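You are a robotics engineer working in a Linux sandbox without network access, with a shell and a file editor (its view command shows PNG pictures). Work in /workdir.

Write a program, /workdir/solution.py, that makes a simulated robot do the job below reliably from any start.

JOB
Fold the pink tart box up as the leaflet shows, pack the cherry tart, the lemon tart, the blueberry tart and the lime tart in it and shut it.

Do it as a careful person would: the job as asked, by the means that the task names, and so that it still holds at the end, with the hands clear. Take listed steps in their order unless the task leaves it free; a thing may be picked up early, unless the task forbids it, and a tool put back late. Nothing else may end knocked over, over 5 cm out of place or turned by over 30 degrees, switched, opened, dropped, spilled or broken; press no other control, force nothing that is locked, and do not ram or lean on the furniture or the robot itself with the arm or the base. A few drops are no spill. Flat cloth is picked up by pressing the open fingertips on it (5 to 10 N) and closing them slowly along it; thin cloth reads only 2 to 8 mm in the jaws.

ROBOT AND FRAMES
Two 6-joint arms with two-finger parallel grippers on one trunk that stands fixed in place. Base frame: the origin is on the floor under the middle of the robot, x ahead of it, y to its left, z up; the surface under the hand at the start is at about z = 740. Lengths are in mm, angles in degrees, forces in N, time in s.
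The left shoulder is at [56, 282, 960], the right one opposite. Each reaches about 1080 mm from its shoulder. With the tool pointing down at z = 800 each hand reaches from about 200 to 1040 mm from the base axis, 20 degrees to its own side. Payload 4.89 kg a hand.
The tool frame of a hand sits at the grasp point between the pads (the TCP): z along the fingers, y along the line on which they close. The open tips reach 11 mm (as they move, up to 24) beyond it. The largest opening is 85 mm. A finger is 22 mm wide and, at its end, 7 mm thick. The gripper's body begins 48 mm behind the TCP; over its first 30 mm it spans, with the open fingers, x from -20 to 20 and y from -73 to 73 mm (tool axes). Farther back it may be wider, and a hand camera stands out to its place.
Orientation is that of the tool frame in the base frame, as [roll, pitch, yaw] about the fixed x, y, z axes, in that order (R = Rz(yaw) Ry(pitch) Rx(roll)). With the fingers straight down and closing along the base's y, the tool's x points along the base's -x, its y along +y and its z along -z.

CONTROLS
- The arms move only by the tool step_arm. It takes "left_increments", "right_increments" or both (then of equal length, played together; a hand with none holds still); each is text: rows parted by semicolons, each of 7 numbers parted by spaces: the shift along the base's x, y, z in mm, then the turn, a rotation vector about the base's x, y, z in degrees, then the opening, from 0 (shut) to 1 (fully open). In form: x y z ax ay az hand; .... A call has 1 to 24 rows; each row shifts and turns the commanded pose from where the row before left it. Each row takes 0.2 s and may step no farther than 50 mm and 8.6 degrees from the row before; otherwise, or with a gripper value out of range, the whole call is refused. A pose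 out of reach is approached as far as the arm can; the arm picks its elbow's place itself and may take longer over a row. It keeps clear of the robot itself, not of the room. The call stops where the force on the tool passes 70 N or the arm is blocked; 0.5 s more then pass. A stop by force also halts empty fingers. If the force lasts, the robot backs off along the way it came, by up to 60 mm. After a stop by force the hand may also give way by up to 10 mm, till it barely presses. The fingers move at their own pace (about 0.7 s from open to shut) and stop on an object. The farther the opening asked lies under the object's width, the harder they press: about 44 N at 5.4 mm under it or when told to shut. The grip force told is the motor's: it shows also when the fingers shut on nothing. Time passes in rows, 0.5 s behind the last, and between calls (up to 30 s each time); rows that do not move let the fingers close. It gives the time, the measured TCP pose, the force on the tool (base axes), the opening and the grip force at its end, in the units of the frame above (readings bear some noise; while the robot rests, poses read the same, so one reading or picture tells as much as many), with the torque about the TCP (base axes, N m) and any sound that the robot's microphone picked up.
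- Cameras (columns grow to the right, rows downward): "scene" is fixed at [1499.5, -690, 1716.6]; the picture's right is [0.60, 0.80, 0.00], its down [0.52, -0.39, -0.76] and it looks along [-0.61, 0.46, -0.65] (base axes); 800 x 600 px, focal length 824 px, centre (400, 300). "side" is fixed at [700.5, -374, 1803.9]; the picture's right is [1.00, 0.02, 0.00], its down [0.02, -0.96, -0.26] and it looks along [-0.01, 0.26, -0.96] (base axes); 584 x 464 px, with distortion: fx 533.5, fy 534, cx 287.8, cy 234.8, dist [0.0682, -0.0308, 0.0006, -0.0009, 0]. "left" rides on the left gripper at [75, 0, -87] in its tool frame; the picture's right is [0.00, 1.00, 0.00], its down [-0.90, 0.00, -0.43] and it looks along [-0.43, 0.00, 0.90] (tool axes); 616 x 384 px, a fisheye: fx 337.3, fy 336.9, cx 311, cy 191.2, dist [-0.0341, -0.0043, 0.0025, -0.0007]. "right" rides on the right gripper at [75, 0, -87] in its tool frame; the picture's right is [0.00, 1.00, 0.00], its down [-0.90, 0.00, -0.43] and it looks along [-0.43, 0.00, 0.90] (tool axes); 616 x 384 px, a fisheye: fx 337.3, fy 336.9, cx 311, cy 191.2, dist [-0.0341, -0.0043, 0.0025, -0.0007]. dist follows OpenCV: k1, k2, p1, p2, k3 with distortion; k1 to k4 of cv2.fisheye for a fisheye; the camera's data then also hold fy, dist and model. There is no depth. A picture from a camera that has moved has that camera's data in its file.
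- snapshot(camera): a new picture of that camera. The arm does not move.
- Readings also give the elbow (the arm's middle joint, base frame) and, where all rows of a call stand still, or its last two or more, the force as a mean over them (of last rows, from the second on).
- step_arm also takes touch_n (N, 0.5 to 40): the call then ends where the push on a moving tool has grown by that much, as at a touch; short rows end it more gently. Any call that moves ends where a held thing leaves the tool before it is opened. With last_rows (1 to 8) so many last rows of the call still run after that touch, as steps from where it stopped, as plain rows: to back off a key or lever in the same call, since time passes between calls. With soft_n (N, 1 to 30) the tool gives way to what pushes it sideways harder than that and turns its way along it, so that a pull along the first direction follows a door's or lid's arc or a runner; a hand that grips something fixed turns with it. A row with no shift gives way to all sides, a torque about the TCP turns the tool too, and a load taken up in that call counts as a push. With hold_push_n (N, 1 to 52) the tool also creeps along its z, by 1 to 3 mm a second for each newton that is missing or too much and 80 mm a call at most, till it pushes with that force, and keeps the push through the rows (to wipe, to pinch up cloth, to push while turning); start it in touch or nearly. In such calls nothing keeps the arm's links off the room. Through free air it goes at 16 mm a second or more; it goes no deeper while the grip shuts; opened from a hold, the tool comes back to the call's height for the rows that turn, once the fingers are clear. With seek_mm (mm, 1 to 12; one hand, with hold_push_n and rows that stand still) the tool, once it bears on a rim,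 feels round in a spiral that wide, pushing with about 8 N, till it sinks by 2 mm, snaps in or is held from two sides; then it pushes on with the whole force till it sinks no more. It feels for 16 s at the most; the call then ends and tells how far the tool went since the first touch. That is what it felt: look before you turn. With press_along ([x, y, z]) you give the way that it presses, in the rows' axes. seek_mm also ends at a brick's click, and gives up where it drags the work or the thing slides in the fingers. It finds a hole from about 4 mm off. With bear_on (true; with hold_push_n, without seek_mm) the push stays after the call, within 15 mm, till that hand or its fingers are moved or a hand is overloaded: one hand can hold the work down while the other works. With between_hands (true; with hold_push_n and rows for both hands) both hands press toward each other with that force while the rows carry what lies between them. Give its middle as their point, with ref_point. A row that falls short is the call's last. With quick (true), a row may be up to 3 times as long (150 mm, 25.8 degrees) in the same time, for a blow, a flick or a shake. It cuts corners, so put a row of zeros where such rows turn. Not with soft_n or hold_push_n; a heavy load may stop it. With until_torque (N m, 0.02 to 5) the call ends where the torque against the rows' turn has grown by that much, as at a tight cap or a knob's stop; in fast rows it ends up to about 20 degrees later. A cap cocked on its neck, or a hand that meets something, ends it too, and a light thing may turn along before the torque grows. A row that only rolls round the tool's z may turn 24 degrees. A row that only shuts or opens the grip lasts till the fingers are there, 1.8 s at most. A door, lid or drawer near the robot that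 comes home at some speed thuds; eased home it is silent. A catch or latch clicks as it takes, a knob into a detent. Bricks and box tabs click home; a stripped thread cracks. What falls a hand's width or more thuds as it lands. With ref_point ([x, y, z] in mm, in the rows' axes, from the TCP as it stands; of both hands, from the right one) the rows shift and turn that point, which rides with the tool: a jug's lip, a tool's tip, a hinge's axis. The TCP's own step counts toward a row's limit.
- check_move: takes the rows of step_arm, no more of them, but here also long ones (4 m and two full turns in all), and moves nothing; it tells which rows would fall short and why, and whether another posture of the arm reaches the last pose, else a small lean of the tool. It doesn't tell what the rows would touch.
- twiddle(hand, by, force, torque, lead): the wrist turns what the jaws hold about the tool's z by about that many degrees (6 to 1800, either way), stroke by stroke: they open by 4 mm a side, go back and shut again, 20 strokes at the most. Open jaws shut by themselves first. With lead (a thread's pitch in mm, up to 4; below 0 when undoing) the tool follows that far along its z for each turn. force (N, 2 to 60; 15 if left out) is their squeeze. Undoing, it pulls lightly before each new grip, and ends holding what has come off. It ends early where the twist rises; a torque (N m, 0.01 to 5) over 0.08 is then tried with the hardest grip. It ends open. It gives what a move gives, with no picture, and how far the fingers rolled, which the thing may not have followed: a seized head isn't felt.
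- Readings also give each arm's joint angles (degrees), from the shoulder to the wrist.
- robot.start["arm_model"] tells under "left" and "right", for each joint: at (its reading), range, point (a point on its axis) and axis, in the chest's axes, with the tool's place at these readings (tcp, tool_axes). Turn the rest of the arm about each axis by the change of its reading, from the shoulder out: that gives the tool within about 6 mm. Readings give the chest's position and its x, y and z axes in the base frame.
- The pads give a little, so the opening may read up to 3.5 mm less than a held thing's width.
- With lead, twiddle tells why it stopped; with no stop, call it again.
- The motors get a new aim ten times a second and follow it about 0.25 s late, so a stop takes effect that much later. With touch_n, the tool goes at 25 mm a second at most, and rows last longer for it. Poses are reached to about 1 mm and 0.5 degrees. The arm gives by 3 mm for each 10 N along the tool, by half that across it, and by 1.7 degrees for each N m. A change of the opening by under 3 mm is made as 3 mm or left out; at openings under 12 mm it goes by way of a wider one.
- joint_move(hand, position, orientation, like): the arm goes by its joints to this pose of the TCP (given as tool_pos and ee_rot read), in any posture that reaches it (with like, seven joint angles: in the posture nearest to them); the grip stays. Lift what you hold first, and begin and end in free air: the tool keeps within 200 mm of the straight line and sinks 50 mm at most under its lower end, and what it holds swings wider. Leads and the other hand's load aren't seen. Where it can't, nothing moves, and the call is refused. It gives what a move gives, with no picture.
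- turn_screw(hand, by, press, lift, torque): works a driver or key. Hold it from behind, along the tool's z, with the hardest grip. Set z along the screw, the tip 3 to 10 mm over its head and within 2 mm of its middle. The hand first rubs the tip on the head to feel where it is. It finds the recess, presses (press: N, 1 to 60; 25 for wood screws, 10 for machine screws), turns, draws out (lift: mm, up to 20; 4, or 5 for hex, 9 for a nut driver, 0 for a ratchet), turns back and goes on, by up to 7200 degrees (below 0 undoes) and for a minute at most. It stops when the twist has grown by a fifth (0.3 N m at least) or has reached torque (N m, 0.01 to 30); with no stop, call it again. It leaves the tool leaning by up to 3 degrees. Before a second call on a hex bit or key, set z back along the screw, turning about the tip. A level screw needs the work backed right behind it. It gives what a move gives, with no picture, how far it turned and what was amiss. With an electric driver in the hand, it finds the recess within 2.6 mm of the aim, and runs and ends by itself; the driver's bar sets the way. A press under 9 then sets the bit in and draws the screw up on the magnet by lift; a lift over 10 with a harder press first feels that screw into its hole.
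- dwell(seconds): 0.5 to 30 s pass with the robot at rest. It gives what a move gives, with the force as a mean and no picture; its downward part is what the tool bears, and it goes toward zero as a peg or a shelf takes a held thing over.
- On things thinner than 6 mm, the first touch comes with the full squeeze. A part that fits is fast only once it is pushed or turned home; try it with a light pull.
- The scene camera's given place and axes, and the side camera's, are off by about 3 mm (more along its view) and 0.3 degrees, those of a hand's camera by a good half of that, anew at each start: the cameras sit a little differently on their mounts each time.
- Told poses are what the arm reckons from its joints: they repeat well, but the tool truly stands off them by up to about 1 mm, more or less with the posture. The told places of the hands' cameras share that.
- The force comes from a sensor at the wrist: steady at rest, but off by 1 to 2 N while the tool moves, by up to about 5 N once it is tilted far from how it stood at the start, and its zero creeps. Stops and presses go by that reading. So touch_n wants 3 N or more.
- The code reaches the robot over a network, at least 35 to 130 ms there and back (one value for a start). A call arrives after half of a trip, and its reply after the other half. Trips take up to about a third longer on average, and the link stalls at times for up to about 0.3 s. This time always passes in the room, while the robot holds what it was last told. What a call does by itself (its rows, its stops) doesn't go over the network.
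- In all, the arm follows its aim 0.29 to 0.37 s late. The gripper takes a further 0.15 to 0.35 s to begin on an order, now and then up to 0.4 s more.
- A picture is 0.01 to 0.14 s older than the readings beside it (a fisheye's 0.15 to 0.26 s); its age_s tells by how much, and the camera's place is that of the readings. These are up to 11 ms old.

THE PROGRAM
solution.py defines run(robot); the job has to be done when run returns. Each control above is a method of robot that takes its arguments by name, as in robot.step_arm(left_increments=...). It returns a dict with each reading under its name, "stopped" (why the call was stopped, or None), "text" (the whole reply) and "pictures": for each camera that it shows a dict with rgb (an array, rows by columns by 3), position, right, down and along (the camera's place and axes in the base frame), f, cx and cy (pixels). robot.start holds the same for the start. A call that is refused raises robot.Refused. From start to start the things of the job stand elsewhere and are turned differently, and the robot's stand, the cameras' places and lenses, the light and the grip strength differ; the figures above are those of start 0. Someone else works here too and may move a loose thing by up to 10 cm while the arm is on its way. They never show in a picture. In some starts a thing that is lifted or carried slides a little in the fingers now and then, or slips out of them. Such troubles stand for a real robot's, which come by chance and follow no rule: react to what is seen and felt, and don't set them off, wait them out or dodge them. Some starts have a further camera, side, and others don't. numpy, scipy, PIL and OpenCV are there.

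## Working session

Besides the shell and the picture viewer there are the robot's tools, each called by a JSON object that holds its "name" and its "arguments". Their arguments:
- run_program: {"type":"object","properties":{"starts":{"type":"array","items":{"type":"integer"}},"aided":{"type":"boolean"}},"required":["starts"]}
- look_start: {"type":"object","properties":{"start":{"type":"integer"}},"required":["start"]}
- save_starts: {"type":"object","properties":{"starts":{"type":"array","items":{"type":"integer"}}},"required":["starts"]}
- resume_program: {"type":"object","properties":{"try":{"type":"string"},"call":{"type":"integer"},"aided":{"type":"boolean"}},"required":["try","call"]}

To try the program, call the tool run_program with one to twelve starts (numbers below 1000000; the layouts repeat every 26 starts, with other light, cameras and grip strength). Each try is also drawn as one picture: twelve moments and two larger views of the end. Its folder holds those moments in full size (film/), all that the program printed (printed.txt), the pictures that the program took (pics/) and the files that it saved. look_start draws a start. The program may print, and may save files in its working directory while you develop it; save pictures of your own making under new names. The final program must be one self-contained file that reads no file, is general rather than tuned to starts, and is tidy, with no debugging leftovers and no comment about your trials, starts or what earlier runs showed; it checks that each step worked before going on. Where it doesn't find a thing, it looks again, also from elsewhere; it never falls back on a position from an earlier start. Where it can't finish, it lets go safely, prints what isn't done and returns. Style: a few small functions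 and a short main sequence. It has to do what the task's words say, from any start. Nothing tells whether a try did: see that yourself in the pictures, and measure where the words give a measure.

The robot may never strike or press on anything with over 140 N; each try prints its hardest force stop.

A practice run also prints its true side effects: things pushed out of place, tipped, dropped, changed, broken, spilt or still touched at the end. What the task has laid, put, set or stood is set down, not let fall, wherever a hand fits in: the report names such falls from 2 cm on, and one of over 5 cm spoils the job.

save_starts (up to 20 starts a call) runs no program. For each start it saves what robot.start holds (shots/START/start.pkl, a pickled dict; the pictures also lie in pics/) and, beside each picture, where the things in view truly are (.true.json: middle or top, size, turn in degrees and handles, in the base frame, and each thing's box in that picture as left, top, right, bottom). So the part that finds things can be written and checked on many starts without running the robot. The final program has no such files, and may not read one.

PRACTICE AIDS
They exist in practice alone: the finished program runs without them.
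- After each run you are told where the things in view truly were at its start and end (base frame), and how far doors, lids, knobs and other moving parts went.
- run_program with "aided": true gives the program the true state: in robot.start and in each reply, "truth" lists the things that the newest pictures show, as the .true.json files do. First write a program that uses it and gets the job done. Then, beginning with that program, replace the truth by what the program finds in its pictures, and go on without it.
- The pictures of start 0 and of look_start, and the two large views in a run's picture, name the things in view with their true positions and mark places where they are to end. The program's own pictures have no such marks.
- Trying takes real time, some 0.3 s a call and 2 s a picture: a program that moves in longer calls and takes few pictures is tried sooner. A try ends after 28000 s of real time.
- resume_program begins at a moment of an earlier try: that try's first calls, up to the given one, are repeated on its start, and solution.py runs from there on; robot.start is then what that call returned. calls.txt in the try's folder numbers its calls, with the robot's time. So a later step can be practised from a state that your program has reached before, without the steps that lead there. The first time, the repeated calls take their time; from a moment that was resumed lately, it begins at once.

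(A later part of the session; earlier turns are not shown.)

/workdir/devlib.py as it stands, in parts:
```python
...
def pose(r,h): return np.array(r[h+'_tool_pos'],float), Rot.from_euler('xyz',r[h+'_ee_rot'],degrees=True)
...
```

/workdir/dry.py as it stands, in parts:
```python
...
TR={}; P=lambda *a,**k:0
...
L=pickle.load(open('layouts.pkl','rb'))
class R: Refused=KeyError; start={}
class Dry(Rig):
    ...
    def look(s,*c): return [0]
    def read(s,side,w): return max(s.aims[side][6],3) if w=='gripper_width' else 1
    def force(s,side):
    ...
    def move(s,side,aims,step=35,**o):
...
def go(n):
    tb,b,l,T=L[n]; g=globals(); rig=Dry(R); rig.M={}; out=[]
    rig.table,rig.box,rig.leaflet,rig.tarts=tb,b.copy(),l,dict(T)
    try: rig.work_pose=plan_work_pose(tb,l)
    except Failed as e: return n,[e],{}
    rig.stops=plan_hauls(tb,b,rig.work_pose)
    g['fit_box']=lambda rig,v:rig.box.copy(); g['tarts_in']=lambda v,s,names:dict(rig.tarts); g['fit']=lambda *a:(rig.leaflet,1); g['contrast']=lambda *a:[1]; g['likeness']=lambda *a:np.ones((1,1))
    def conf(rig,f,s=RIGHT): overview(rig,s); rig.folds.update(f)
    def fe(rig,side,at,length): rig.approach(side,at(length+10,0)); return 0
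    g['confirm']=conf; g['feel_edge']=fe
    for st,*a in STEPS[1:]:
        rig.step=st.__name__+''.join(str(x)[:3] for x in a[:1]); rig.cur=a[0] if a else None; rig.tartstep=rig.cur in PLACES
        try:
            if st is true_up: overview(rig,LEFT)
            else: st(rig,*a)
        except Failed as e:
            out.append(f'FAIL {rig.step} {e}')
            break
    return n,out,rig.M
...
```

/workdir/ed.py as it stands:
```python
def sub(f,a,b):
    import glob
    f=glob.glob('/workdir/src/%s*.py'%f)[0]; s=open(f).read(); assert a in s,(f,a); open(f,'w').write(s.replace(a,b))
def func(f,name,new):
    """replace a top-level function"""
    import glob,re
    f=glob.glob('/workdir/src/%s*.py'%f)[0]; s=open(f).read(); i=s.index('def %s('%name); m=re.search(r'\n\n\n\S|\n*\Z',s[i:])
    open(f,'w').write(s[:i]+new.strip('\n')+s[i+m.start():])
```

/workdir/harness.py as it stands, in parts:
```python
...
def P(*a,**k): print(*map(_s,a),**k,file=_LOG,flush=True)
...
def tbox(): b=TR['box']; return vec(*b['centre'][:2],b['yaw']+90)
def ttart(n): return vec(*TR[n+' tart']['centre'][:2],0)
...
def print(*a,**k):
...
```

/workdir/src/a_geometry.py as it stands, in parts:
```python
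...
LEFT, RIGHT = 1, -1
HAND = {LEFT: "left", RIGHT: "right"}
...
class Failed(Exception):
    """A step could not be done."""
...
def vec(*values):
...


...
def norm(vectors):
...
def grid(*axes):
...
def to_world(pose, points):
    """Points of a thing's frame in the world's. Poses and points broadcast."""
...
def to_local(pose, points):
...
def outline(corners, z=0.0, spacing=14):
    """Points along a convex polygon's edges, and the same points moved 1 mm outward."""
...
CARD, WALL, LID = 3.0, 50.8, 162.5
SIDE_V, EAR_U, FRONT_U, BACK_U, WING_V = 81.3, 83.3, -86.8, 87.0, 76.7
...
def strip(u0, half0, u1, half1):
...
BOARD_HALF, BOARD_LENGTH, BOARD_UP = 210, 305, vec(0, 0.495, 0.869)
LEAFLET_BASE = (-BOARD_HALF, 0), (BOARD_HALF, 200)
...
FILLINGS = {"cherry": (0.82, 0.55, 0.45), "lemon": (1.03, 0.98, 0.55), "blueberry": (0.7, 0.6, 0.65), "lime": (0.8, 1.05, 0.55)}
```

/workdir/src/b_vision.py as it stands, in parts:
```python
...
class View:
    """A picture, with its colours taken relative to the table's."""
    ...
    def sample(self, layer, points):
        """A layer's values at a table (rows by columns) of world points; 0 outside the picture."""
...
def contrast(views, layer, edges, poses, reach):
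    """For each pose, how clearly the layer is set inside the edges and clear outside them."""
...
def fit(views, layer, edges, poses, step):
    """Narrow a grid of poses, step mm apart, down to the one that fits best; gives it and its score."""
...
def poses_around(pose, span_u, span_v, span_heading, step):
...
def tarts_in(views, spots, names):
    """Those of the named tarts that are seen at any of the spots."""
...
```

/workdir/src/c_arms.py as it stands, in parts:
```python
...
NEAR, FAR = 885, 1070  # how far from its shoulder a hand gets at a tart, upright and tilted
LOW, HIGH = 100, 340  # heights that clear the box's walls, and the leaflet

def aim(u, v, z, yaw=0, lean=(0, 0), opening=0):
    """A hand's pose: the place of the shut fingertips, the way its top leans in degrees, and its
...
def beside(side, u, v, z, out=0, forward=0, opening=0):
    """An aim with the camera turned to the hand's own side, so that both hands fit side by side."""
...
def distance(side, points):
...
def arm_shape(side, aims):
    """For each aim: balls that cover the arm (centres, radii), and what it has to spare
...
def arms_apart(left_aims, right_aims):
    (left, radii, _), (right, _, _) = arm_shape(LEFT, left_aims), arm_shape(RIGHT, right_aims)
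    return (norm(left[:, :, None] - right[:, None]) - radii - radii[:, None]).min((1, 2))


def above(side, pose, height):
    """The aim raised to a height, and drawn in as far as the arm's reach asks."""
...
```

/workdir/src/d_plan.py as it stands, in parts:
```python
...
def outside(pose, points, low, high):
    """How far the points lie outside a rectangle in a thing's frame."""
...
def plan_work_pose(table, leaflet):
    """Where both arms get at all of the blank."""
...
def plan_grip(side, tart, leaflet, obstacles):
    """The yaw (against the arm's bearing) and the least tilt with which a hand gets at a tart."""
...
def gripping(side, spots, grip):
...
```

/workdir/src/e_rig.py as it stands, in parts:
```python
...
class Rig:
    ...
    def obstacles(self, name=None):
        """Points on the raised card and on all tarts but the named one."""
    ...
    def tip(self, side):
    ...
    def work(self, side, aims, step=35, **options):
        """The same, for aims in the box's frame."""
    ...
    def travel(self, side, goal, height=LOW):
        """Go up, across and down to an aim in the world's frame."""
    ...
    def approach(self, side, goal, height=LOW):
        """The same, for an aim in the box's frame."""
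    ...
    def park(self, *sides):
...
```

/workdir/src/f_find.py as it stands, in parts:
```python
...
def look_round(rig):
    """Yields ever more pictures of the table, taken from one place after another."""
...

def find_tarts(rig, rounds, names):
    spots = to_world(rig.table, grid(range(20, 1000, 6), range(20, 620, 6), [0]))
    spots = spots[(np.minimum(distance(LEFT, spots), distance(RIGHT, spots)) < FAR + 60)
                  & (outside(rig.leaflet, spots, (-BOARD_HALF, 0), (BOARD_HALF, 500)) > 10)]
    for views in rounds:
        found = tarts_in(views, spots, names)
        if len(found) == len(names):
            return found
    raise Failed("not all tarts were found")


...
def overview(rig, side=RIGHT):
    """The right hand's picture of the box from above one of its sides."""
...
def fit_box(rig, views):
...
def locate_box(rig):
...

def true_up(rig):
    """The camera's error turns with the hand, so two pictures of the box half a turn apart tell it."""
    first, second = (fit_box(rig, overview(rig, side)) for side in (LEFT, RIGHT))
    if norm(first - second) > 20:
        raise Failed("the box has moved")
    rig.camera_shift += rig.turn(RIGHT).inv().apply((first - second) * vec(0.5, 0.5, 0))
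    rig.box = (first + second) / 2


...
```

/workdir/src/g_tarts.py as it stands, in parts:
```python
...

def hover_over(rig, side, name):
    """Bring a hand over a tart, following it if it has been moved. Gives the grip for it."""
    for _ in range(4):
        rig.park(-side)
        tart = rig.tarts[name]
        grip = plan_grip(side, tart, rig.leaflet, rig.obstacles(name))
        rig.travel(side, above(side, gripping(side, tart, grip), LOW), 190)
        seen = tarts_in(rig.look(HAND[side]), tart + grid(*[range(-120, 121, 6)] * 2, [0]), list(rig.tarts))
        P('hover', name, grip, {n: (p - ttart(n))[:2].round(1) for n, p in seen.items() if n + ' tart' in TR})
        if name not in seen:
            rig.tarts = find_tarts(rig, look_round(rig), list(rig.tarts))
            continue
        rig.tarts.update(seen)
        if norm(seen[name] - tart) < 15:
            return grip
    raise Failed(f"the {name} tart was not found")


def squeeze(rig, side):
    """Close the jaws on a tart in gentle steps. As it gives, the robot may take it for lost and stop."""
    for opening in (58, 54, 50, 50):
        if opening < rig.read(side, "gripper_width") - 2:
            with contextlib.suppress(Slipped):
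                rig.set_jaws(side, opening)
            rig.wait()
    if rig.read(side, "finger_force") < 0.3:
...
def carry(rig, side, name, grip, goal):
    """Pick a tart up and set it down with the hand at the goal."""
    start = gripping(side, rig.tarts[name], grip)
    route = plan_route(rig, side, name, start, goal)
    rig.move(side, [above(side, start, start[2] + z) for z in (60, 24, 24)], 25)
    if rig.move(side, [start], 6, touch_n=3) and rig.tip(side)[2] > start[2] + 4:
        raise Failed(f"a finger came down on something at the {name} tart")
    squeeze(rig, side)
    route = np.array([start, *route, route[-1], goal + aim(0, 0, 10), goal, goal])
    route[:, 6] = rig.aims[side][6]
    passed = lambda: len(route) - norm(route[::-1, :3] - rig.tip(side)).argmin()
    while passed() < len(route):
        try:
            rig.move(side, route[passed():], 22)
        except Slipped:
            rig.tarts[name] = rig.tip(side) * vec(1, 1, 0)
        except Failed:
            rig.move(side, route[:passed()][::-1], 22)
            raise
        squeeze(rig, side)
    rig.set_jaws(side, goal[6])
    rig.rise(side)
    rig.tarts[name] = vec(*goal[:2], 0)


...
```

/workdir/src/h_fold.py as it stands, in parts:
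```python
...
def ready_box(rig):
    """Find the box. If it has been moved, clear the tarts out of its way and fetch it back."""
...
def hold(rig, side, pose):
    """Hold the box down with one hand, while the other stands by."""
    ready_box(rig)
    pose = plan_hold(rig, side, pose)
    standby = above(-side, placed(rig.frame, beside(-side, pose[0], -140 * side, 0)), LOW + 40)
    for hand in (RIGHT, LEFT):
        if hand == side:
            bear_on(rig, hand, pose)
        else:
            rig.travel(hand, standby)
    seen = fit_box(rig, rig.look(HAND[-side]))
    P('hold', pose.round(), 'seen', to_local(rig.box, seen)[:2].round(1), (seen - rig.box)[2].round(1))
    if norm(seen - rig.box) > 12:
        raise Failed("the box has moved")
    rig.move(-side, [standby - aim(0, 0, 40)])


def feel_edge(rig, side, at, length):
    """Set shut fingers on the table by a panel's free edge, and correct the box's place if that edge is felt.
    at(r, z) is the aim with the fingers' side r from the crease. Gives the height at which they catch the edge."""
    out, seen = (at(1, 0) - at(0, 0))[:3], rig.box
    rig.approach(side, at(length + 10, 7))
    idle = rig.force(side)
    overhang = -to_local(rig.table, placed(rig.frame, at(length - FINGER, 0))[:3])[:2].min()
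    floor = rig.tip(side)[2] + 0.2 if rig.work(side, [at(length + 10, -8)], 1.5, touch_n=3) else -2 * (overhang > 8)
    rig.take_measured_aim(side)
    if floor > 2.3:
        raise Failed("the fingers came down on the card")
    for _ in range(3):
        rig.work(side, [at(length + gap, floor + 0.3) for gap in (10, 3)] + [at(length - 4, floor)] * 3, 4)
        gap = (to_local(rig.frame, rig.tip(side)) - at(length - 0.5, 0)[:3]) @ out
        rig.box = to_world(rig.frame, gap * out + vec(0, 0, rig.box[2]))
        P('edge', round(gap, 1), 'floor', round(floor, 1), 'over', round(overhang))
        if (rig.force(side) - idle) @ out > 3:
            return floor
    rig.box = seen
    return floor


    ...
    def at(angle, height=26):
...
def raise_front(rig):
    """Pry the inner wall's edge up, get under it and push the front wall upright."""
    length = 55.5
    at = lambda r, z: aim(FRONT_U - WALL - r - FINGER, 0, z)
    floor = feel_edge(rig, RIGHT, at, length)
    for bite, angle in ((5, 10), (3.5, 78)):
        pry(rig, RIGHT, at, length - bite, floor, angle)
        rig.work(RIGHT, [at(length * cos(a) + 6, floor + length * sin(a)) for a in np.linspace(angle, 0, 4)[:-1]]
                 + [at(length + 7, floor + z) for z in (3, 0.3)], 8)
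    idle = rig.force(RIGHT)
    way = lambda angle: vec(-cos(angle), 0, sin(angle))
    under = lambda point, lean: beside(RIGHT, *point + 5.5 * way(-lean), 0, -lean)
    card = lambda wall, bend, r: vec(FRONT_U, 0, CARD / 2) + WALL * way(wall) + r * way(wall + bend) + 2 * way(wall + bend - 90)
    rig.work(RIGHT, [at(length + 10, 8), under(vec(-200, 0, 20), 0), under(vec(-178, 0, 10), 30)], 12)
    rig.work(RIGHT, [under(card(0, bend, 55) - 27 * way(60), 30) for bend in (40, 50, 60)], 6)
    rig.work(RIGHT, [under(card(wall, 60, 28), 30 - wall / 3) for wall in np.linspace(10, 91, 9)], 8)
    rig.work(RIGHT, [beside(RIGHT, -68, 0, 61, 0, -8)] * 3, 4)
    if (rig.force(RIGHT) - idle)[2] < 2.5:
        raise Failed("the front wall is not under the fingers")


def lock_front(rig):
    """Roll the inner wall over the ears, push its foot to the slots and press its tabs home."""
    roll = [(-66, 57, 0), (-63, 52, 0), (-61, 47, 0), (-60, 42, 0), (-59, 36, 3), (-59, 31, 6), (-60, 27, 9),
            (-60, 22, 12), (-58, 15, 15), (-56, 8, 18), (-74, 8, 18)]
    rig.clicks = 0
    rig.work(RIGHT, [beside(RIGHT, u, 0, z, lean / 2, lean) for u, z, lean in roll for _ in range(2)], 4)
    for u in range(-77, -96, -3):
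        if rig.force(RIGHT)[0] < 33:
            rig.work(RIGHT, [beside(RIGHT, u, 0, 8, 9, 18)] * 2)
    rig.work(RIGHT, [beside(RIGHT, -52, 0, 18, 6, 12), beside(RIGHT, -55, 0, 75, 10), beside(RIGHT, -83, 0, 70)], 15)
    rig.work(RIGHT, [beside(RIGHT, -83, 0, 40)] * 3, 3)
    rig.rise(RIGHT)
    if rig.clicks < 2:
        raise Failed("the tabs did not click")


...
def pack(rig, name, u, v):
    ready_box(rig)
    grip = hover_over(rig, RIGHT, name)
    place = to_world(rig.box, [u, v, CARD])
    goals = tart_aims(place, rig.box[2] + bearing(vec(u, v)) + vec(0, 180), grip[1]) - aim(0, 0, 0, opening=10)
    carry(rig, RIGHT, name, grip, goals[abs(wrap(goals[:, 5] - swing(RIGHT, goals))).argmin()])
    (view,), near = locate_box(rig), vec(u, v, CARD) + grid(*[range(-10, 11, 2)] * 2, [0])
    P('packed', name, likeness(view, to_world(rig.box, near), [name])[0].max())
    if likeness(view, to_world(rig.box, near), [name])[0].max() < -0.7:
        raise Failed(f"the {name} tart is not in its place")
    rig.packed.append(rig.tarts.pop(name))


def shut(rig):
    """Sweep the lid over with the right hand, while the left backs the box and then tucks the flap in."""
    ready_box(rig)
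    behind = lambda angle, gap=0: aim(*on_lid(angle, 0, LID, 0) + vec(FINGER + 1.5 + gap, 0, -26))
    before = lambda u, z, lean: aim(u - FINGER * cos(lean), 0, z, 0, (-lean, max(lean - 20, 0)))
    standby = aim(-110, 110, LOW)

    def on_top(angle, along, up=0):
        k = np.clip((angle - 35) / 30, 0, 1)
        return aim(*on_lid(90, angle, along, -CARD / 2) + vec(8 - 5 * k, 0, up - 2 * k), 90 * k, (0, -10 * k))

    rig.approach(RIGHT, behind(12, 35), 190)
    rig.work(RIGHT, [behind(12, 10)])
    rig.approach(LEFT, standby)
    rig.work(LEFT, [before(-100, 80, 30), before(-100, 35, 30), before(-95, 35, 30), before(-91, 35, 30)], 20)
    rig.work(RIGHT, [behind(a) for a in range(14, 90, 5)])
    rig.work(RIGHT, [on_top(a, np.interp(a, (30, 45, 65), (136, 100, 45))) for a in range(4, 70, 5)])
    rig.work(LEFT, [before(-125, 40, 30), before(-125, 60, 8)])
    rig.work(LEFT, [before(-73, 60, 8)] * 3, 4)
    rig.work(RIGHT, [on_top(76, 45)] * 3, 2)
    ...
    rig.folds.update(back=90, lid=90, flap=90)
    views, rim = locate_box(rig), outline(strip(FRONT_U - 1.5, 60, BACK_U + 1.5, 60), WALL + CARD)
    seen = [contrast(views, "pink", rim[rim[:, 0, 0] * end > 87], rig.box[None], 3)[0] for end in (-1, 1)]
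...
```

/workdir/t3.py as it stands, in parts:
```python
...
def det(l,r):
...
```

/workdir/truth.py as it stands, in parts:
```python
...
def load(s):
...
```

```bash
cd /workdir && sed -i "s#runs/056_start0#runs/059_start0#" t7.py && OMP_NUM_THREADS=1 python3 t7.py | cut -c1-200
```

```text
first ['93(w2-wrist)']
other ['', '', '', '', '', '', '', '', '', '', '', '']
('free', '(body-body)') [-9, -9, -9, -9, -9, -9, -8, -8, -8, -8, -8, -7, -7, -7, -7, -7, -7, -6, -5]
('free', '(body-cam)') [-9, -9, -7, -7, -6, -5]
('free', '(body-fing)') [-8, -7]
('free', '(body-wrist)') [-9, -9, -9, -8, -8, -8, -8]
('free', '(cam-body)') [-9, -6]
('free', '(cam-cam)') [-8]
('free', '(cam-fing)') [-9, -9]
('free', '(cam-wrist)') [-9, -7]
('free', '(fing-body)') [-8, -8, -6]
('free', '(fing-cam)') [-9, -6, -5]
('free', '(fing-fing)') [-8, -8, -6]
('free', '(fing-w2)') [-6]
('free', '(fing-wrist)') [-9, -7, -6, -6, -5]
('free', '(upper-w2)') [-9, -9, -8, -7, -6]
('free', '(upper-wrist)') [-9, -8, -8, -7, -7, -6, -6, -6, -5]
('free', '(w2-fing)') [-8]
('free', '(w2-wrist)') [-9, -8, -7, -6, -6]
('free', '(wrist-body)') [-9, -9, -8, -8, -8, -8, -7, -6, -5]
('free', '(wrist-cam)') [-9, -8, -8, -7, -7, -7, -6, -6, -5]
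('free', '(wrist-fing)') [-7, -5]
('free', '(wrist-w2)') [-7, -7, -6, -6, -5, -5]
('free', '(wrist-wrist)') [-9, -8, -8, -8, -6, -5, -5]
('hit', '(body-fing)') [1]
('hit', '(body-w2)') [3, 8]
('hit', '(body-wrist)') [-4, 0, 1, 4]
('hit', '(cam-fing)') [-9, -8]
('hit', '(fing-cam)') [-5]
('hit', '(fing-wrist)') [-4, -1]
('hit', '(fore-wrist)') [0, 2, 10, 10]
('hit', '(upper-body)') [0]
('hit', '(upper-cam)') [14]
('hit', '(upper-w2)') [2, 4, 4, 35, 37]
('hit', '(upper-wrist)') [-1, 1, 2, 5, 5, 6, 8, 12, 12, 16, 18, 18, 21, 21, 23, 28, 33, 34, 36, 36, 36, 37, 45]
('hit', '(w2-body)') [-1, 0, 2, 4]
('hit', '(w2-fing)') [12, 13]
('hit', '(w2-fore)') [8]
('hit', '(w2-upper)') [1, 10, 17]
('hit', '(w2-w1)') [18, 18, 24]
('hit', '(w2-w2)') [-4, -2, -1, -1]
('hit', '(w2-wrist)') [-7, -5, -5, -4, -4, -4, -3, -3, -3, -2, -2, -1, 0, 0, 1, 1, 1, 3, 4, 6, 6, 17, 18]
('hit', '(wrist-body)') [-5, 0, 3, 4]
('hit', '(wrist-cam)') [-6, 0]
('hit', '(wrist-fing)') [-3, -2, -1, -1, 1, 4]
('hit', '(wrist-fore)') [1, 1, 14]
('hit', '(wrist-upper)') [20]
('hit', '(wrist-w2)') [-6, -5, -5, -5, -5, -4, -4, -4, -4, -4, -4, -3, -1, -1, 0, 0, 0, 0, 1, 2, 4, 7, 9]
('hit', '(wrist-wrist)') [-4, -3, -3, -2, -2, -1, 0, 4, 4, 8, 9, 9, 10]
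('kin', 'free', (0, 4)) [-2, -1, 6]
('kin', 'free', (0, 5)) [0, 0, 1, 3, 3, 5, 5, 6, 7, 7, 8]
('kin', 'free', (4, 5)) [-7, -6, -4, -4, -3, -2, 10]
('kin', 'free', (4, 7)) [54]
('kin', 'free', (5, 3)) [-3]
('kin', 'free', (5, 4)) [-5, -4, -4, -3]
('kin', 'free', (5, 5)) [-8, -8, -7, -7, -5, -4, -4, 17, 20, 23, 29]
('kin', 'free', (5, 6)) [-9, -8, -8, -7, -7, -7, -7, -6, -5, -5]
('kin', 'free', (5, 7)) [-11, -10, -9, -9, -7, -7, -7, -5, -5, -5, -4, -4, 9]
('kin', 'free', (6, 5)) [-9, -8]
('kin', 'free', (6, 7)) [-7]
('kin', 'free', (7, 5)) [-9, -9, -9, -8, -8, -8, -7, -2, 0, 6, 7, 7, 11, 12, 13, 22, 22]
('kin', 'free', (7, 6)) [-10, -8, -7, -7, -5]
('kin', 'free', (7, 7)) [-10, -10, -9, -9, -9, -9, -8, -8, -8, -8, -8, -8, -7, -7, -7, -7, -7, -6, -5, -5, -5, -1, -1]
('kin', 'hit', (0, 4)) [17]
('kin', 'hit', (0, 5)) [12, 13, 16, 19, 19, 21, 22, 26, 27, 31, 32, 33, 35, 36, 43, 43, 46, 46, 48, 49, 50, 50, 52, 53]
('kin', 'hit', (0, 6)) [28]
('kin', 'hit', (0, 7)) [6]
('kin', 'hit', (1, 5)) [34]
('kin', 'hit', (2, 5)) [-4, -3, -2, -1, 6, 8]
('kin', 'hit', (3, 5)) [-4, -2, -2, 6]
('kin', 'hit', (4, 0)) [31]
('kin', 'hit', (4, 2)) [9]
('kin', 'hit', (4, 3)) [20, 21, 27]
('kin', 'hit', (4, 5)) [-5, -3, -3, -3, -2, -2, -1, -1, 0, 1, 2, 2, 3, 4, 4, 5, 6, 8, 9, 19, 21]
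('kin', 'hit', (4, 7)) [2, 5, 7, 16, 20]
('kin', 'hit', (5, 0)) [33]
('kin', 'hit', (5, 2)) [0, 1, 1, 3, 9]
('kin', 'hit', (5, 3)) [-3, -2, -1, -1, 6, 6]
('kin', 'hit', (5, 4)) [-4, -4, -4, -4, -3, -3, -2, -2, 1, 1, 1, 1, 3, 4, 5, 9, 12]
('kin', 'hit', (5, 5)) [-5, -4, -3, -3, -3, -2, -1, 0, 2, 5, 6, 7, 9, 10, 10, 11, 12, 13]
('kin', 'hit', (5, 6)) [-5, -2]
('kin', 'hit', (5, 7)) [-4, -2, 0, 1, 5, 5, 5, 6, 10, 34, 35]
('kin', 'hit', (6, 7)) [-2]
('kin', 'hit', (7, 4)) [6]
('kin', 'hit', (7, 5)) [-3, 1, 3, 5, 8, 10, 14]
```

```bash
cd /workdir && grep "raise_front\|lock_front\|pry" runs/052*/log.txt | sed -n 2,20p | cut -c1-150; cat > t7.py <<'E'
from t3 import *
import re
from scipy.optimize import minimize
S=[]
for d in ('056','059'):
 for l,rs,t in pickle.load(open('runs/%s_start0/meet.pkl'%d,'rb')):
    m=re.search(r'right hand would fall short: row (\d+).*?\(row (\d+): the arm would meet the other arm; short by ([\d.]+)',t)
    if 'left hand' in t or (not m and 'every' not in t): continue
    if m:
        i=int(m[2])-2
        if i<1: continue
        r=rs[i]+(rs[i-1]-rs[i])*min(float(m[3]),5)/5
    else: r=rs[-1]
    S.append((l,r,bool(m)))
l,r,h=map(np.array,zip(*S)); a,b=arm_shape(LEFT,l)[0],arm_shape(RIGHT,r)[0]; g=arms_apart(l,r)
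print('hit',np.percentile(g[h],[0,10,50,80,90,95,100]).round())
for i in np.argsort(-g):
    if 'upper-w' in det(l[i],r[i]):
        p,q=a[i,0],a[i,4]; e=(q-p)/425; o=np.cross([0,0,1],e); o/=norm(o); w=b[i,19]-p
        print(int(h[i]),round(g[i]),(w@np.array([e,o,np.cross(e,o)]).T).round(),end='; ')
E
python3 t7.py
```

```text
208 pry r[-202.4 -0.7 7.8] w0/10.9 F[-12 -1 1] | 1 0 -1  fw=3
209 raise_front r[-210.6 -0.4 0.5] w0/16.7 F[-0 -1 1] | 1 0 -1 
210 pry r[-159.6 -0.0 51.4] w0/11.0 F[-3 -2 2] | 2 0 -1  fw=6 iw=16 wt=57
211 raise_front r[-211.0 -0.4 0.2] w0/16.5 F[0 -0 0] | 2 0 -1  fw=0 iw=4 wt=26
212 raise_front r[-182.5 0.2 6.4] w0/16.6 F[-0 -0 2] | 2 0 -1 
213 raise_front r[-158.0 0.1 20.9] w0/16.5 F[-3 0 1] | 2 0 -1  fw=8 iw=10 wt=45
214 raise_front r[-68.1 0.5 68.0] w0/16.8 F[-2 -2 3] | 2 0 -1  fw=93 lfe=107 ls=72 rfe=107 wt=42
215 raise_front r[-67.1 0.8 63.8] w0/16.4 F[-0 -2 8] | 2 0 -1  lfe=112 rfe=111 wt=46
225 lock_front r[-55.9 1.3 25.1] w0/16.7 F[7 -1 10] | 5 -0 -1  fw=90 iw=60 lfe=90 ls=90 rfe=90 rs=90 wt=98
226 lock_front r[-61.0 1.3 13.2] w0/16.7 F[28 -0 7] | 3 -0 -2  iw=93 wt=76
227 lock_front r[-64.2 1.4 13.2] w0/16.9 F[29 -0 11] | 3 -0 -2  iw=104 wt=71
228 lock_front r[-67.0 1.3 13.2] w0/17.1 F[26 -0 10] | 3 -0 -2  iw=110
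229 lock_front r[-67.5 1.4 12.7] w0/16.7 F[36 -1 6] | 2 -1 -2 
230 lock_front r[-82.8 0.9 69.7] w0/16.3 F[1 -1 1] | 2 -1 -2  iw=101 wt=78
231 lock_front r[-80.5 0.9 53.4] w0/11.3 F[-2 -8 37] | 3 -0 -2  iw=90 wt=89 heard: click, click click, click
251 pry r[216.0 -121.0 28.8] w0/10.8 F[-1 -18 9] | 2 -0 -0  rlw=41
276 pry l[215.3 122.2 26.1] w0/11.2 F[-3 17 7] | 1 1 -0  llw=39
303 pry r[343.5 -0.5 30.4] w0/11.0 F[12 0 8] | 1 -0 -0  lf=43
hit [-9. -5.  0.  9. 18. 32. 46.]
1 46 [ 363. -134.  -80.]; 1 38 [ 413. -148.   -5.]; 1 37 [ 421. -147.    5.]; 1 37 [ 355.  -84. -130.]; 1 37 [ 346. -143.  -23.]; 1 36 [ 420. -148.    4.]; 1 36 [ 423. -146.    7.]; 1 35 [ 334. -126.  -83.]; 1 34 [ 415. -123.  -94.]; 1 29 [ 427. -109. -102.]; 1 24 [ 390.   32. -145.]; 1 22 [ 425.  -60. -134.]; 1 22 [ 470. -123.   -9.]; 1 19 [ 454. -107.  -79.]; 1 18 [ 452. -107.  -77.]; 1 17 [ 465. -107.  -72.]; 1 12 [ 452.  -37. -129.]; 1 12 [ 308.  -76. -110.]; 1 8 [ 304. -113.  -49.]; 1 6 [ 487.   -2. -109.]; 1 6 [ 292. -115.   -5.]; 1 5 [ 466.   -3. -122.]; 1 5 [ 511.   52. -108.]; 1 4 [513.  43. -84.]; 1 3 [ 289. -112.   -2.]; 1 2 [544.   2. -49.]; 1 1 [ 302. -110.   11.]; 1 -1 [544.   6. -39.]; 0 -6 [291. -99.  26.]; 0 -6 [520. -23. -36.]; 0 -6 [ 184. -106.  -14.]; 0 -7 [276. -86. -63.]; 0 -7 [184. -73. -86.]; 0 -7 [235. -92. -46.]; 0 -8 [522. -29. -17.]; 0 -8 [203. -55. -98.]; 0 -8 [ 248. -101.   35.]; 0 -9 [267. -96.  31.]; 0 -9 [ 264.   15. -114.]; 0 -9 [ 228.    6. -116.]; 0 -10 [287. 115. -99.]; 0 -10 [ 226.   -4. -114.]; 
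```

```bash
cd /workdir && python3 - <<'E'
from ed import *
sub('c','''    return (norm(left[:, :, None]''','''    radii[3:5] += 20, 40  # the robot keeps farther from its elbows
    return (norm(left[:, :, None]''')
sub('h','''(-56, 8, 18), (-74, 8, 18)]''','''(-56, 8, 18), (-68, 8, 18)]''')
sub('h','''    for u in range(-77, -96, -3):
        if rig.force(RIGHT)[0] < 33:
            rig.work(RIGHT, [beside(RIGHT, u, 0, 8, 9, 18)] * 2)
''','''    for u in range(-72, -100, -3):
        rig.work(RIGHT, [beside(RIGHT, u, 0, 14, 9, 18)] * 2)
        home = to_local(rig.box, rig.tip(RIGHT))[0] < -66
        if rig.force(RIGHT)[0] > (33 if home else 48):
            break
''')
E
python3 t7.py | head -1; ONE=1 ./R 057_start66 10 11
```

```text
057_start66 call 187Traceback (most recent call last):
  File "/workdir/t7.py", line 1, in <module>
    from t3 import *
  File "/workdir/t3.py", line 5, in <module>
    W={n:plan_work_pose(L[n][0],L[n][2]) for n in (0,2,4,5,12,14,15,20)}; W['dev']=L[13][1]
         ~~~~~~~~~~~~~~^^^^^^^^^^^^^^^^^
  File "<string>", line 397, in plan_work_pose
  File "<string>", line 383, in best
dry.Failed: no room to fold the box
```

{"name": "resume_program", "arguments": {"try": "057_start66", "call": 187, "aided": true}}

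```text
start 66: the program ran to its end; ended at 516 s after 46 calls; force stops 0; side effects: none; picture: runs/060_start66/film.png
truly, at the start (base frame, mm): pink tart box middle [621.0, -379.0, 741.0], turned -119.0 degrees; cherry tart middle [425.0, -181.0, 750.0], turned 132.0 degrees; pink tart box inside top [623.0, -379.0, 743.0], turned -119.0 degrees; lemon tart middle [465.0, -91.0, 750.0], turned -161.0 degrees; blueberry tart middle [844.0, -709.0, 750.0], turned -158.0 degrees; lime tart middle [1046.0, -553.0, 750.0], turned 105.0 degrees; pink tart box right side middle [570.0, -473.0, 741.0], turned to -0.0 degrees (shut 90.0, open 0.0); pink tart box right front ear middle [471.0, -419.0, 741.0], turned to -0.0 degrees (shut 90.0, open 0.0); box leaflet middle [797.0, -64.0, 873.0], turned -40.0 degrees; pink tart box right back ear middle [668.0, -526.0, 741.0], turned to 0.0 degrees (shut 90.0, open 0.0); pink tart box left front ear middle [573.0, -231.0, 741.0], turned to -0.0 degrees (shut 90.0, open 0.0); pink tart box front wall middle [522.0, -325.0, 741.0], turned to -0.0 degrees (shut 90.0, open 0.0); pink tart box wall top middle [497.0, -311.0, 741.0], turned to -0.0 degrees (shut 90.0, open 0.0); pink tart box inner wall middle [472.0, -298.0, 741.0], turned to -0.0 degrees (shut 90.0, open 0.0); pink tart box back wall middle [720.0, -432.0, 741.0], turned to -0.0 degrees (shut 90.0, open 0.0); pink tart box right lid wing middle [770.0, -570.0, 741.0], turned to 0.0 degrees (shut 90.0, open 0.0)
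truly, at the end (base frame, mm): pink tart box middle [432.0, -138.0, 742.0], turned -131.0 degrees; cherry tart middle [502.0, 79.0, 750.0], turned 148.0 degrees; pink tart box inside top [434.0, -139.0, 743.0], turned -131.0 degrees; lemon tart middle [566.0, 144.0, 750.0], turned -152.0 degrees; blueberry tart middle [844.0, -709.0, 750.0], turned -158.0 degrees; lime tart middle [840.0, -307.0, 750.0], turned 120.0 degrees; pink tart box right back ear middle [464.0, -237.0, 767.0], turned to 76.8 degrees (shut 90.0, open 0.0); pink tart box right side middle [378.0, -199.0, 767.0], turned to 89.2 degrees (shut 90.0, open 0.0); pink tart box left back ear middle [535.0, -157.0, 766.0], turned to 76.2 degrees (shut 90.0, open 0.0); pink tart box back wall middle [517.0, -212.0, 742.0], turned to 0.1 degrees (shut 90.0, open 0.0); pink tart box wall top middle [370.0, -83.0, 793.0], turned to 90.1 degrees (shut 90.0, open 0.0); pink tart box left side middle [486.0, -77.0, 767.0], turned to 91.4 degrees (shut 90.0, open 0.0); pink tart box right front ear middle [335.0, -122.0, 767.0], turned to 89.6 degrees (shut 90.0, open 0.0); pink tart box inner wall middle [372.0, -85.0, 767.0], turned to 89.1 degrees (shut 90.0, open 0.0); pink tart box front wall middle [367.0, -80.0, 767.0], turned to 89.5 degrees (shut 90.0, open 0.0); pink tart box lid middle [597.0, -282.0, 742.0], turned to -0.1 degrees (shut 90.0, open 0.0)
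truly, parts that move: pink tart box right side turns from 90 (shut) to 0 (open) degrees: -0 at the start, -0 to 91.8 on the way, 89.2 at the end; pink tart box right front ear turns from 90 (shut) to 0 (open) degrees: -0 at the start, -0 to 112.2 on the way, 89.6 at the end; pink tart box right back ear turns from 90 (shut) to 0 (open) degrees: 0 at the start, 0 to 76.9 on the way, 76.8 at the end; pink tart box left front ear turns from 90 (shut) to 0 (open) degrees: -0 at the start, -0 to 112 on the way, 89.6 at the end; pink tart box front wall turns from 90 (shut) to 0 (open) degrees: -0 at the start, -0 to 94.9 on the way, 89.5 at the end; pink tart box wall top turns from 90 (shut) to 0 (open) degrees: -0 at the start, -0 to 98.2 on the way, 90.1 at the end; pink tart box inner wall turns from 90 (shut) to 0 (open) degrees: -0 at the start, -0 to 109.7 on the way, 89.1 at the end; pink tart box back wall turns from 90 (shut) to 0 (open) degrees: -0 at the start, -0 to 0.1 on the way, 0.1 at the end
```

```bash
cd /workdir && ./L 14
```

```text
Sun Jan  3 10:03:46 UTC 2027
/workdir/runs/060_start66
206 raise_front r[-183.2 0.6 7.1] w0/19.7 F[-0 -1 0] | 2 1 -0  wt=28
207 raise_front r[-158.8 0.7 22.3] w0/20.2 F[-3 -0 -0] | 2 1 1  fw=9 iw=9 wt=44
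208 raise_front r[-69.2 0.4 69.1] w0/19.5 F[-1 1 2] | 2 1 1  fw=92 lfe=106 rfe=106 rs=72 wt=42
209 raise_front r[-67.8 0.6 64.2] w0/20.2 F[0 -0 7] | 2 1 1  lfe=110 rfe=111 wt=47
219 lock_front r[-57.2 1.2 26.7] w0/20.7 F[7 -0 10] | 5 -0 -0  iw=59 lfe=90 ls=92 rfe=90 rs=90 wt=98
220 lock_front r[-55.6 1.1 13.0] w0/19.6 F[33 -1 8] | 4 0 -0  fw=89 iw=67 wt=94
221 lock_front r[-63.7 1.4 15.4] w0/19.6 F[24 2 -2] | 3 0 -0  iw=99 wt=73
222 lock_front r[-66.7 1.3 15.7] w0/20.0 F[24 0 -0] | 3 0 -0  iw=108 wt=70
223 lock_front r[-67.9 1.6 15.5] w0/19.8 F[29 0 -1] | 3 0 -0 
224 lock_front r[-68.5 1.8 15.6] w0/19.3 F[35 1 -3] | 2 1 -0 
225 lock_front r[-82.9 0.6 69.9] w0/19.7 F[1 0 0] | 3 0 -0  iw=104 wt=75
226 lock_front r[-82.0 0.5 53.2] w0/15.0 F[0 -9 38] | 3 0 -0  iw=89 wt=90 heard: click, click click, click
== 10 fold_front from 187 t=515 fw=90 iw=89 lbe=76 lfe=90 ls=91 rbe=77 rfe=90 rs=89 wt=90
calls 233
```

```bash
cd /workdir && python3 - <<'E'
from ed import *
sub('h','(-56, 8, 18), (-68, 8, 18)]','(-56, 8, 18), (-66, 12, 18)]')
E
cat > t8.py <<'E'
import dry
from dry import *
_b=dry.best
def best(c,m,e,cost,w):
    m=np.array(m); mm=m.min(0); i=(np.minimum(mm,e)-cost*(mm.max()>0)-1e3*(mm<0)).argmax()
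    print(c[i].round(),to_local(tb,c[i]*vec(1,1,0))[:2].round(),'max %d'%mm.max(),[(int(k//3),'LRA'[k%3],round(m[k,i])) for k in np.argsort(m[:,i])[:6]]); return c[i]
dry.best=best
if len(sys.argv)>2: exec(sys.argv[2])
for n in eval(sys.argv[1]): tb=L[n][0]; print(n,end=' '); plan_work_pose(tb,L[n][2])
E
python3 t8.py 4,14,15,5,2,12; python3 t8.py 4,14,15,5 'CRAMPED_AIMS[5,1,4]=CRAMPED_AIMS[9,1,4]=-10';  python3 t8.py 4,14,15,5 'CRAMPED_AIMS[5,1,2]=55'; grep -n -A16 "^CRAMPED" src/d_plan.py
```

```text
4 [499. -86. -24.] [210. 135.] max 21 [(3, 'L', 22), (5, 'A', 23), (8, 'A', 28), (6, 'R', 32), (7, 'A', 43), (10, 'A', 61)]
14 [ 434. -170.  -37.] [165. 180.] max 2 [(3, 'R', 2), (5, 'A', 6), (6, 'R', 13), (0, 'R', 17), (3, 'L', 22), (0, 'L', 26)]
15 [545.   3. -25.] [180. 135.] max -6 [(3, 'L', -7), (5, 'A', -6), (8, 'A', 28), (7, 'A', 31), (6, 'A', 54), (1, 'L', 57)]
5 [518.  25.  -8.] [270. 120.] max 29 [(8, 'A', 29), (6, 'R', 30), (10, 'R', 47), (7, 'A', 50), (10, 'A', 56), (12, 'A', 56)]
2 [532. -71.  -8.] [285. 120.] max 36 [(8, 'A', 35), (12, 'A', 38), (10, 'A', 43), (6, 'R', 43), (7, 'A', 64), (10, 'R', 67)]
12 [ 509. -209.  -12.] [300. 135.] max 10 [(4, 'L', 11), (6, 'R', 16), (2, 'L', 17), (12, 'A', 18), (0, 'L', 28), (10, 'A', 29)]
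4 [ 500. -107.  -32.] [225. 120.] max 27 [(8, 'A', 28), (5, 'A', 29), (7, 'A', 35), (3, 'L', 47), (6, 'R', 49), (6, 'A', 51)]
14 [ 455. -170.  -41.] [180. 195.] max 12 [(0, 'L', 12), (5, 'A', 17), (3, 'L', 23), (3, 'R', 26), (8, 'A', 28), (6, 'R', 29)]
15 [513.  14. -33.] [150. 120.] max 4 [(5, 'A', 4), (3, 'L', 24), (7, 'A', 25), (8, 'A', 30), (6, 'A', 38), (6, 'R', 54)]
5 [518.  25.  -8.] [270. 120.] max 29 [(8, 'A', 29), (6, 'R', 30), (10, 'R', 47), (7, 'A', 50), (10, 'A', 56), (12, 'A', 56)]
4 [489. -97. -32.] [210. 120.] max 27 [(8, 'A', 28), (5, 'A', 29), (7, 'A', 35), (6, 'R', 39), (3, 'L', 48), (6, 'A', 54)]
14 [ 434. -149.  -41.] [150. 195.] max 11 [(0, 'L', 12), (6, 'R', 18), (5, 'A', 20), (3, 'L', 21), (0, 'R', 23), (8, 'A', 28)]
15 [524.   3. -33.] [165. 120.] max 24 [(3, 'L', 24), (5, 'A', 24), (7, 'A', 26), (8, 'A', 30), (6, 'A', 43), (6, 'R', 58)]
5 [518.  25.  -8.] [270. 120.] max 29 [(8, 'A', 29), (6, 'R', 30), (10, 'R', 47), (7, 'A', 50), (10, 'A', 56), (12, 'A', 56)]
6:CRAMPED_AIMS = np.array([
7-    (beside(LEFT, 0, 151, 0), beside(RIGHT, 0, -151, 0)),
8-    (beside(LEFT, 110, 115, 26, 5), beside(RIGHT, 0, -40, 0, 10)),
9-    (beside(LEFT, -110, 115, 26, 5), beside(RIGHT, 0, -40, 0, 10)),
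10-    (beside(LEFT, 215, 142, 0), beside(RIGHT, -125, -110, 26, 5)),
11-    (beside(LEFT, 215, 54, 0), beside(RIGHT, 215, -142, 0)),
12-    (beside(LEFT, 68, 0, 0, 19, 13), aim(-214, 0, LOW)),
13-    (beside(LEFT, 68, 0, 0, 19, 13), beside(RIGHT, -183, 0, 8, 0, -30)),
14-    (beside(LEFT, 68, 0, 0, 19, 13), beside(RIGHT, -75, 0, 71)),
15-    (beside(LEFT, 60, -125, 40, 25, 15), beside(RIGHT, -68, 0, 61, 0, -8)),
16-    (beside(LEFT, 60, -125, LOW, 25, 15), aim(-214, 0, 0)),
17-    (beside(LEFT, 190, 20, 0, 10), aim(363, -10, 0, 180)),
18-    (aim(-100, 0, 35, 0, (-30, 10)), aim(343, 0, 20)),
19-    (aim(-100, 0, 60, 0, (-8, 0)), beside(RIGHT, 48, 0, 68, 10))])
20-
21-
22-def outside(pose, points, low, high):
```

```bash
cd /workdir && python3 - <<'E'
from ed import *
sub('d',"""    (beside(LEFT, 68, 0, 0, 19, 13), aim(-214, 0, LOW)),
""","""    (beside(LEFT, 68, 0, 0, 19, 13), aim(-150, -50, LOW)),
    (beside(LEFT, 68, 0, 0, 19, 13), aim(-214, 0, 30)),
""")
sub('h',"rig.approach(side, at(length + 10, 7))","rig.approach(side, at(length + 10, 7), 0)")
sub('h',"""    floor = feel_edge(rig, RIGHT, at, length)
""","""    rig.approach(RIGHT, aim(-150, -50, 30))
    floor = feel_edge(rig, RIGHT, at, length)
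""")
sub('h',"""    seen = fit_box(rig, rig.look(HAND[-side]))
    P('hold', pose.round(), 'seen', to_local(rig.box, seen)[:2].round(1), (seen - rig.box)[2].round(1))
    if norm(seen - rig.box) > 12:
        raise Failed("the box has moved")
""","""    check_unmoved(rig, -side)
""")
sub('f','''def true_up(rig):''','''def check_unmoved(rig, side):
    seen = fit_box(rig, rig.look(HAND[side]))
    P('hold', 'seen', to_local(rig.box, seen)[:2].round(1), (seen - rig.box)[2].round(1))
    if norm(seen - rig.box) > 14:
        raise Failed("the box has moved")


def true_up(rig):''')
s=open('src/h_fold.py').read(); i=s.index("    views, rim = locate_box(rig)"); s=s[:i]+"    check_shut(rig)\n"; open('src/h_fold.py','w').write(s)
sub('h','''then tucks the flap in."""
    ready_box(rig)
''','''then tucks the flap in."""
''')
sub('h','''    rig.approach(RIGHT, behind(12, 35), 190)
    rig.work(RIGHT, [behind(12, 10)])
    rig.approach(LEFT, standby)
''','''    if "lid" not in rig.folds:
        ready_box(rig)
    rig.approach(RIGHT, behind(12, 35), 190)
    rig.work(RIGHT, [behind(12, 10)])
    rig.approach(LEFT, standby)
    if "lid" not in rig.folds:
        check_unmoved(rig, LEFT)
''')
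open('src/f_find.py','a').write('''

def check_shut(rig):
    """Seen from over its right side, a shut box shows nothing beyond its walls."""
    edges = outline(strip(FRONT_U - 1.5, SIDE_V, BACK_U + 1.5, SIDE_V), WALL + CARD, 14).reshape(4, -1, 2, 3)
    edges[0, ..., 2] = 0
    views = overview(rig)
    rig.box, _ = fit(views, "pink", np.concatenate(edges), poses_around(rig.box, 120, 120, 24, 12), 12)
    seen = [contrast(views, "pink", edge, rig.box[None], 4)[0] for edge in edges]
    P('shut', seen, to_local(rig.box, tbox())[:2] if 'box' in TR else '')
    if min(seen) < 0.2:
        raise Failed("the lid stands out beyond the walls")
''')
func('f','find_tarts','''
def find_tarts(rig, rounds, wanted):
    spots = to_world(rig.table, grid(range(20, 1000, 6), range(20, 620, 6), [0]))
    spots = spots[(np.minimum(distance(LEFT, spots), distance(RIGHT, spots)) < FAR + 60)
                  & (outside(rig.leaflet, spots, *LEAFLET_BASE) > 10)]
    for views in rounds:
        found = tarts_in(views, spots, list(FILLINGS))
        if set(wanted) <= set(found):
            return {name: found[name] for name in wanted}
    raise Failed("not all tarts were found")
''')
sub('f',"*LEAFLET_BASE) > 10)","(-BOARD_HALF, 0), (BOARD_HALF, 500)) > 10)")
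func('g','hover_over','''
def hover_over(rig, side, name):
    """Bring open jaws just over a tart, following it if it has been moved. Gives the grip for it."""
    height = LOW
    for _ in range(8):
        rig.park(-side)
        tart = rig.tarts[name]
        grip = plan_grip(side, tart, rig.leaflet, rig.obstacles(name))
        goal = gripping(side, tart, grip)
        rig.travel(side, above(side, goal, goal[2] + height), 190 if height >= LOW else 0)
        seen = tarts_in(rig.look(HAND[side]), tart + grid(*[range(-132, 133, 6)] * 2, [0]), list(FILLINGS))
        P('hover', name, grip, height, {n: (p - ttart(n))[:2].round(1) for n, p in seen.items() if n + ' tart' in TR}, seen.get(name, tart) - tart)
        rig.tarts.update({other: seen[other] for other in rig.tarts if other in seen})
        if name not in seen:
            if height > LOW:
                rig.tarts.update(find_tarts(rig, look_round(rig), [name]))
            height = 190 if height == LOW else LOW
        elif norm(seen[name] - tart) > (15 if height >= LOW else 6):
            height = LOW
        elif height == OVER_TART:
            return grip
        else:
            height = OVER_TART
    raise Failed(f"the {name} tart was not found")
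''')
sub('g',"""    rig.move(side, [above(side, start, start[2] + z) for z in (60, 24, 24)], 25)
""","""    rig.move(side, [above(side, start, start[2] + OVER_TART)])
""")
sub('c',"LOW, HIGH = 100, 340  # heights that clear the box's walls, and the leaflet","OVER_TART, LOW, HIGH = 26, 100, 340  # heights that clear a tart, the box's walls and the leaflet")
E
cat > t9.py <<'E'
import dry
from dry import *
dry.P=print
for d,ns in (('057_start38',(459,484,509,567,437)),('057_start35',(475,)),('053_start13',(430,))):
  Pp=pickle.load(open('runs/'+d+'/pics.pkl','rb'))
  for n in ns:
    _,cam,fn,pic,T=min(Pp,key=lambda p:abs(p[0]-n)); v=View(pic); b=vec(*T['box']['centre'][:2],T['box']['yaw']+90)
    dry.overview=lambda r:[v]; R.box=b; dry.P=lambda *a:print(np.round(a[1],2),(R.box-b).round(1))
    try: check_shut(R)
    except Failed as e: print(e)
E
python3 t9.py; OMP_NUM_THREADS=1 python3 dry.py 9
```

```text
Traceback (most recent call last):
  File "/workdir/t9.py", line 9, in <module>
    try: check_shut(R)
         ~~~~~~~~~~^^^
  File "<string>", line 736, in check_shut
ValueError: cannot reshape array of size 300 into shape (4,newaxis,2,3)
multiprocessing.pool.RemoteTraceback: 
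"""
Traceback (most recent call last):
  File "/workdir/dry.py", line 41, in go
    else: st(rig,*a)
          ~~^^^^^^^^
  File "<string>", line 1136, in shut
  File "<string>", line 736, in check_shut
ValueError: cannot reshape array of size 300 into shape (4,newaxis,2,3)
"""

The above exception was the direct cause of the following exception:

Traceback (most recent call last):
  File "/workdir/dry.py", line 48, in <module>
    for n,out,M in Pool(4).map(go,eval(sys.argv[2]) if len(sys.argv)>2 else range(26),1):
                   ~~~~~~~~~~~^^^^^^^^^^^^^^^^^^^^^^^^^^^^^^^^^^^^^^^^^^^^^^^^^^^^^^^^^^
ValueError: cannot reshape array of size 300 into shape (4,newaxis,2,3)
```

```bash
cd /workdir && sed -i 's/WALL + CARD, 14).reshape/WALL + CARD, 21).reshape/' src/f_find.py; sed -i "s/g\['confirm'\]=conf;/g['confirm']=conf; g['check_shut']=overview;/" dry.py; python3 t9.py; OMP_NUM_THREADS=1 python3 dry.py 9
```

```text
[1.   1.   0.62 0.99] [ 0.8  0.4 -0.4]
[1.   1.   0.65 0.93] [ 1.5  0.  -0.4]
[1.   1.   0.67 0.68] [ 2.2  0.  -0.4]
[1.   1.   0.75 0.  ] [ 2.6 -0.4  0.2]
the lid stands out beyond the walls
[1.   0.   0.59 1.  ] [-0.5  0.5 -0.4]
the lid stands out beyond the walls
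[1.   1.   0.   0.51] [0.6 0.6 0.7]
the lid stands out beyond the walls
[1.   1.   0.62 1.  ] [-0.4  0.   0.4]
arms fold_front r fe/travel 3 14:-25 15:-15 4:-14
arms fold_side-1 r overview/travel 1 5:6
arms shut r shut 2 12:7 25:8
```

```bash
cd /workdir && sed -i 's/edge, rig.box\[None\], 4)/edge, rig.box[None], 8)/' src/f_find.py; python3 t9.py; python3 - <<'E'
from dry import *
o=[]
for d,n in (('057_start35',475),('057_start38',567)):
    pic=min(pickle.load(open('runs/'+d+'/pics.pkl','rb')),key=lambda p:abs(p[0]-n))[3]; v=View(pic)
    o+=[pic['rgb'][60:330,260:560,::-1],cv2.cvtColor(np.uint8(127+127*v.layers['pink']),cv2.COLOR_GRAY2BGR)[60:330,260:560]]
cv2.imwrite('v.png',np.hstack(o))
E
```

```text
[0.1  1.   0.62 0.89] [ 0.8  0.4 -0.4]
the lid stands out beyond the walls
[0.   1.   0.71 0.97] [ 1.5  0.  -0.4]
the lid stands out beyond the walls
[0.24 1.   0.69 0.88] [ 2.2  0.  -0.4]
[0.01 1.   0.75 0.88] [ 2.6 -0.4  0.2]
the lid stands out beyond the walls
[0.12 0.12 0.66 0.88] [-0.5  0.5 -0.4]
the lid stands out beyond the walls
[0.37 1.   0.62 1.  ] [0.6 0.6 0.7]
[0.94 1.   0.62 0.89] [-0.4  0.   0.4]
```

View /workdir/v.png

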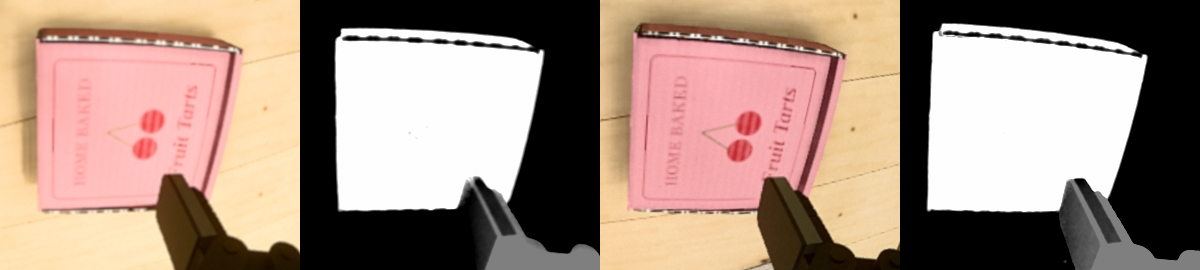

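```bash
cd /workdir && python3 - <<'E'
from ed import *
func('f','check_shut','''
def check_shut(rig):
    """Seen from over its right side, a shut box shows no card beyond its walls."""
    rim = outline(strip(FRONT_U - 1.5, SIDE_V, BACK_U + 1.5, SIDE_V), WALL + CARD, 21)
    rim[:len(rim) // 4, :, 2] = 0
    views = overview(rig)
    rig.box, _ = fit(views, "pink", rim, poses_around(rig.box, 120, 120, 24, 12), 12)
    beyond = views[0].sample("pink", to_world(rig.box, rim[:, 0] + 6 * (rim[:, 1] - rim[:, 0])).reshape(4, -1, 3))
    P('shut', beyond.mean(1), to_local(rig.box, tbox())[:2] if 'box' in TR else '')
    if beyond.mean(1).max() > 0:
        raise Failed("the lid stands out beyond the walls")
''')
E
python3 t9.py; sed -i 's/rig.approach(side,at(length+10,0)); return 0/rig.approach(side,at(length+10,0),0); return 0/' dry.py;  OMP_NUM_THREADS=1 python3 dry.py 9 4,14,15,12; Q="'all'" ./R - 0
```

```text
[-1.   -1.   -0.86 -1.  ] [ 0.8  0.4 -0.4]
[-1.   -1.   -0.88 -1.  ] [ 1.5  0.  -0.4]
[-1.   -1.   -0.88 -1.  ] [ 2.2  0.  -0.4]
[-1.   -1.   -0.82 -0.83] [ 2.6 -0.4  0.2]
[-1.    0.74 -0.75 -1.  ] [-0.5  0.5 -0.4]
the lid stands out beyond the walls
[-1.   -1.   -0.94 -1.  ] [0.6 0.6 0.7]
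[-1.   -1.   -0.76 -1.  ] [-0.4  0.   0.4]
arms fold_front r lock_front 2 14:5 15:6
arms shut r shut 1 12:7
```

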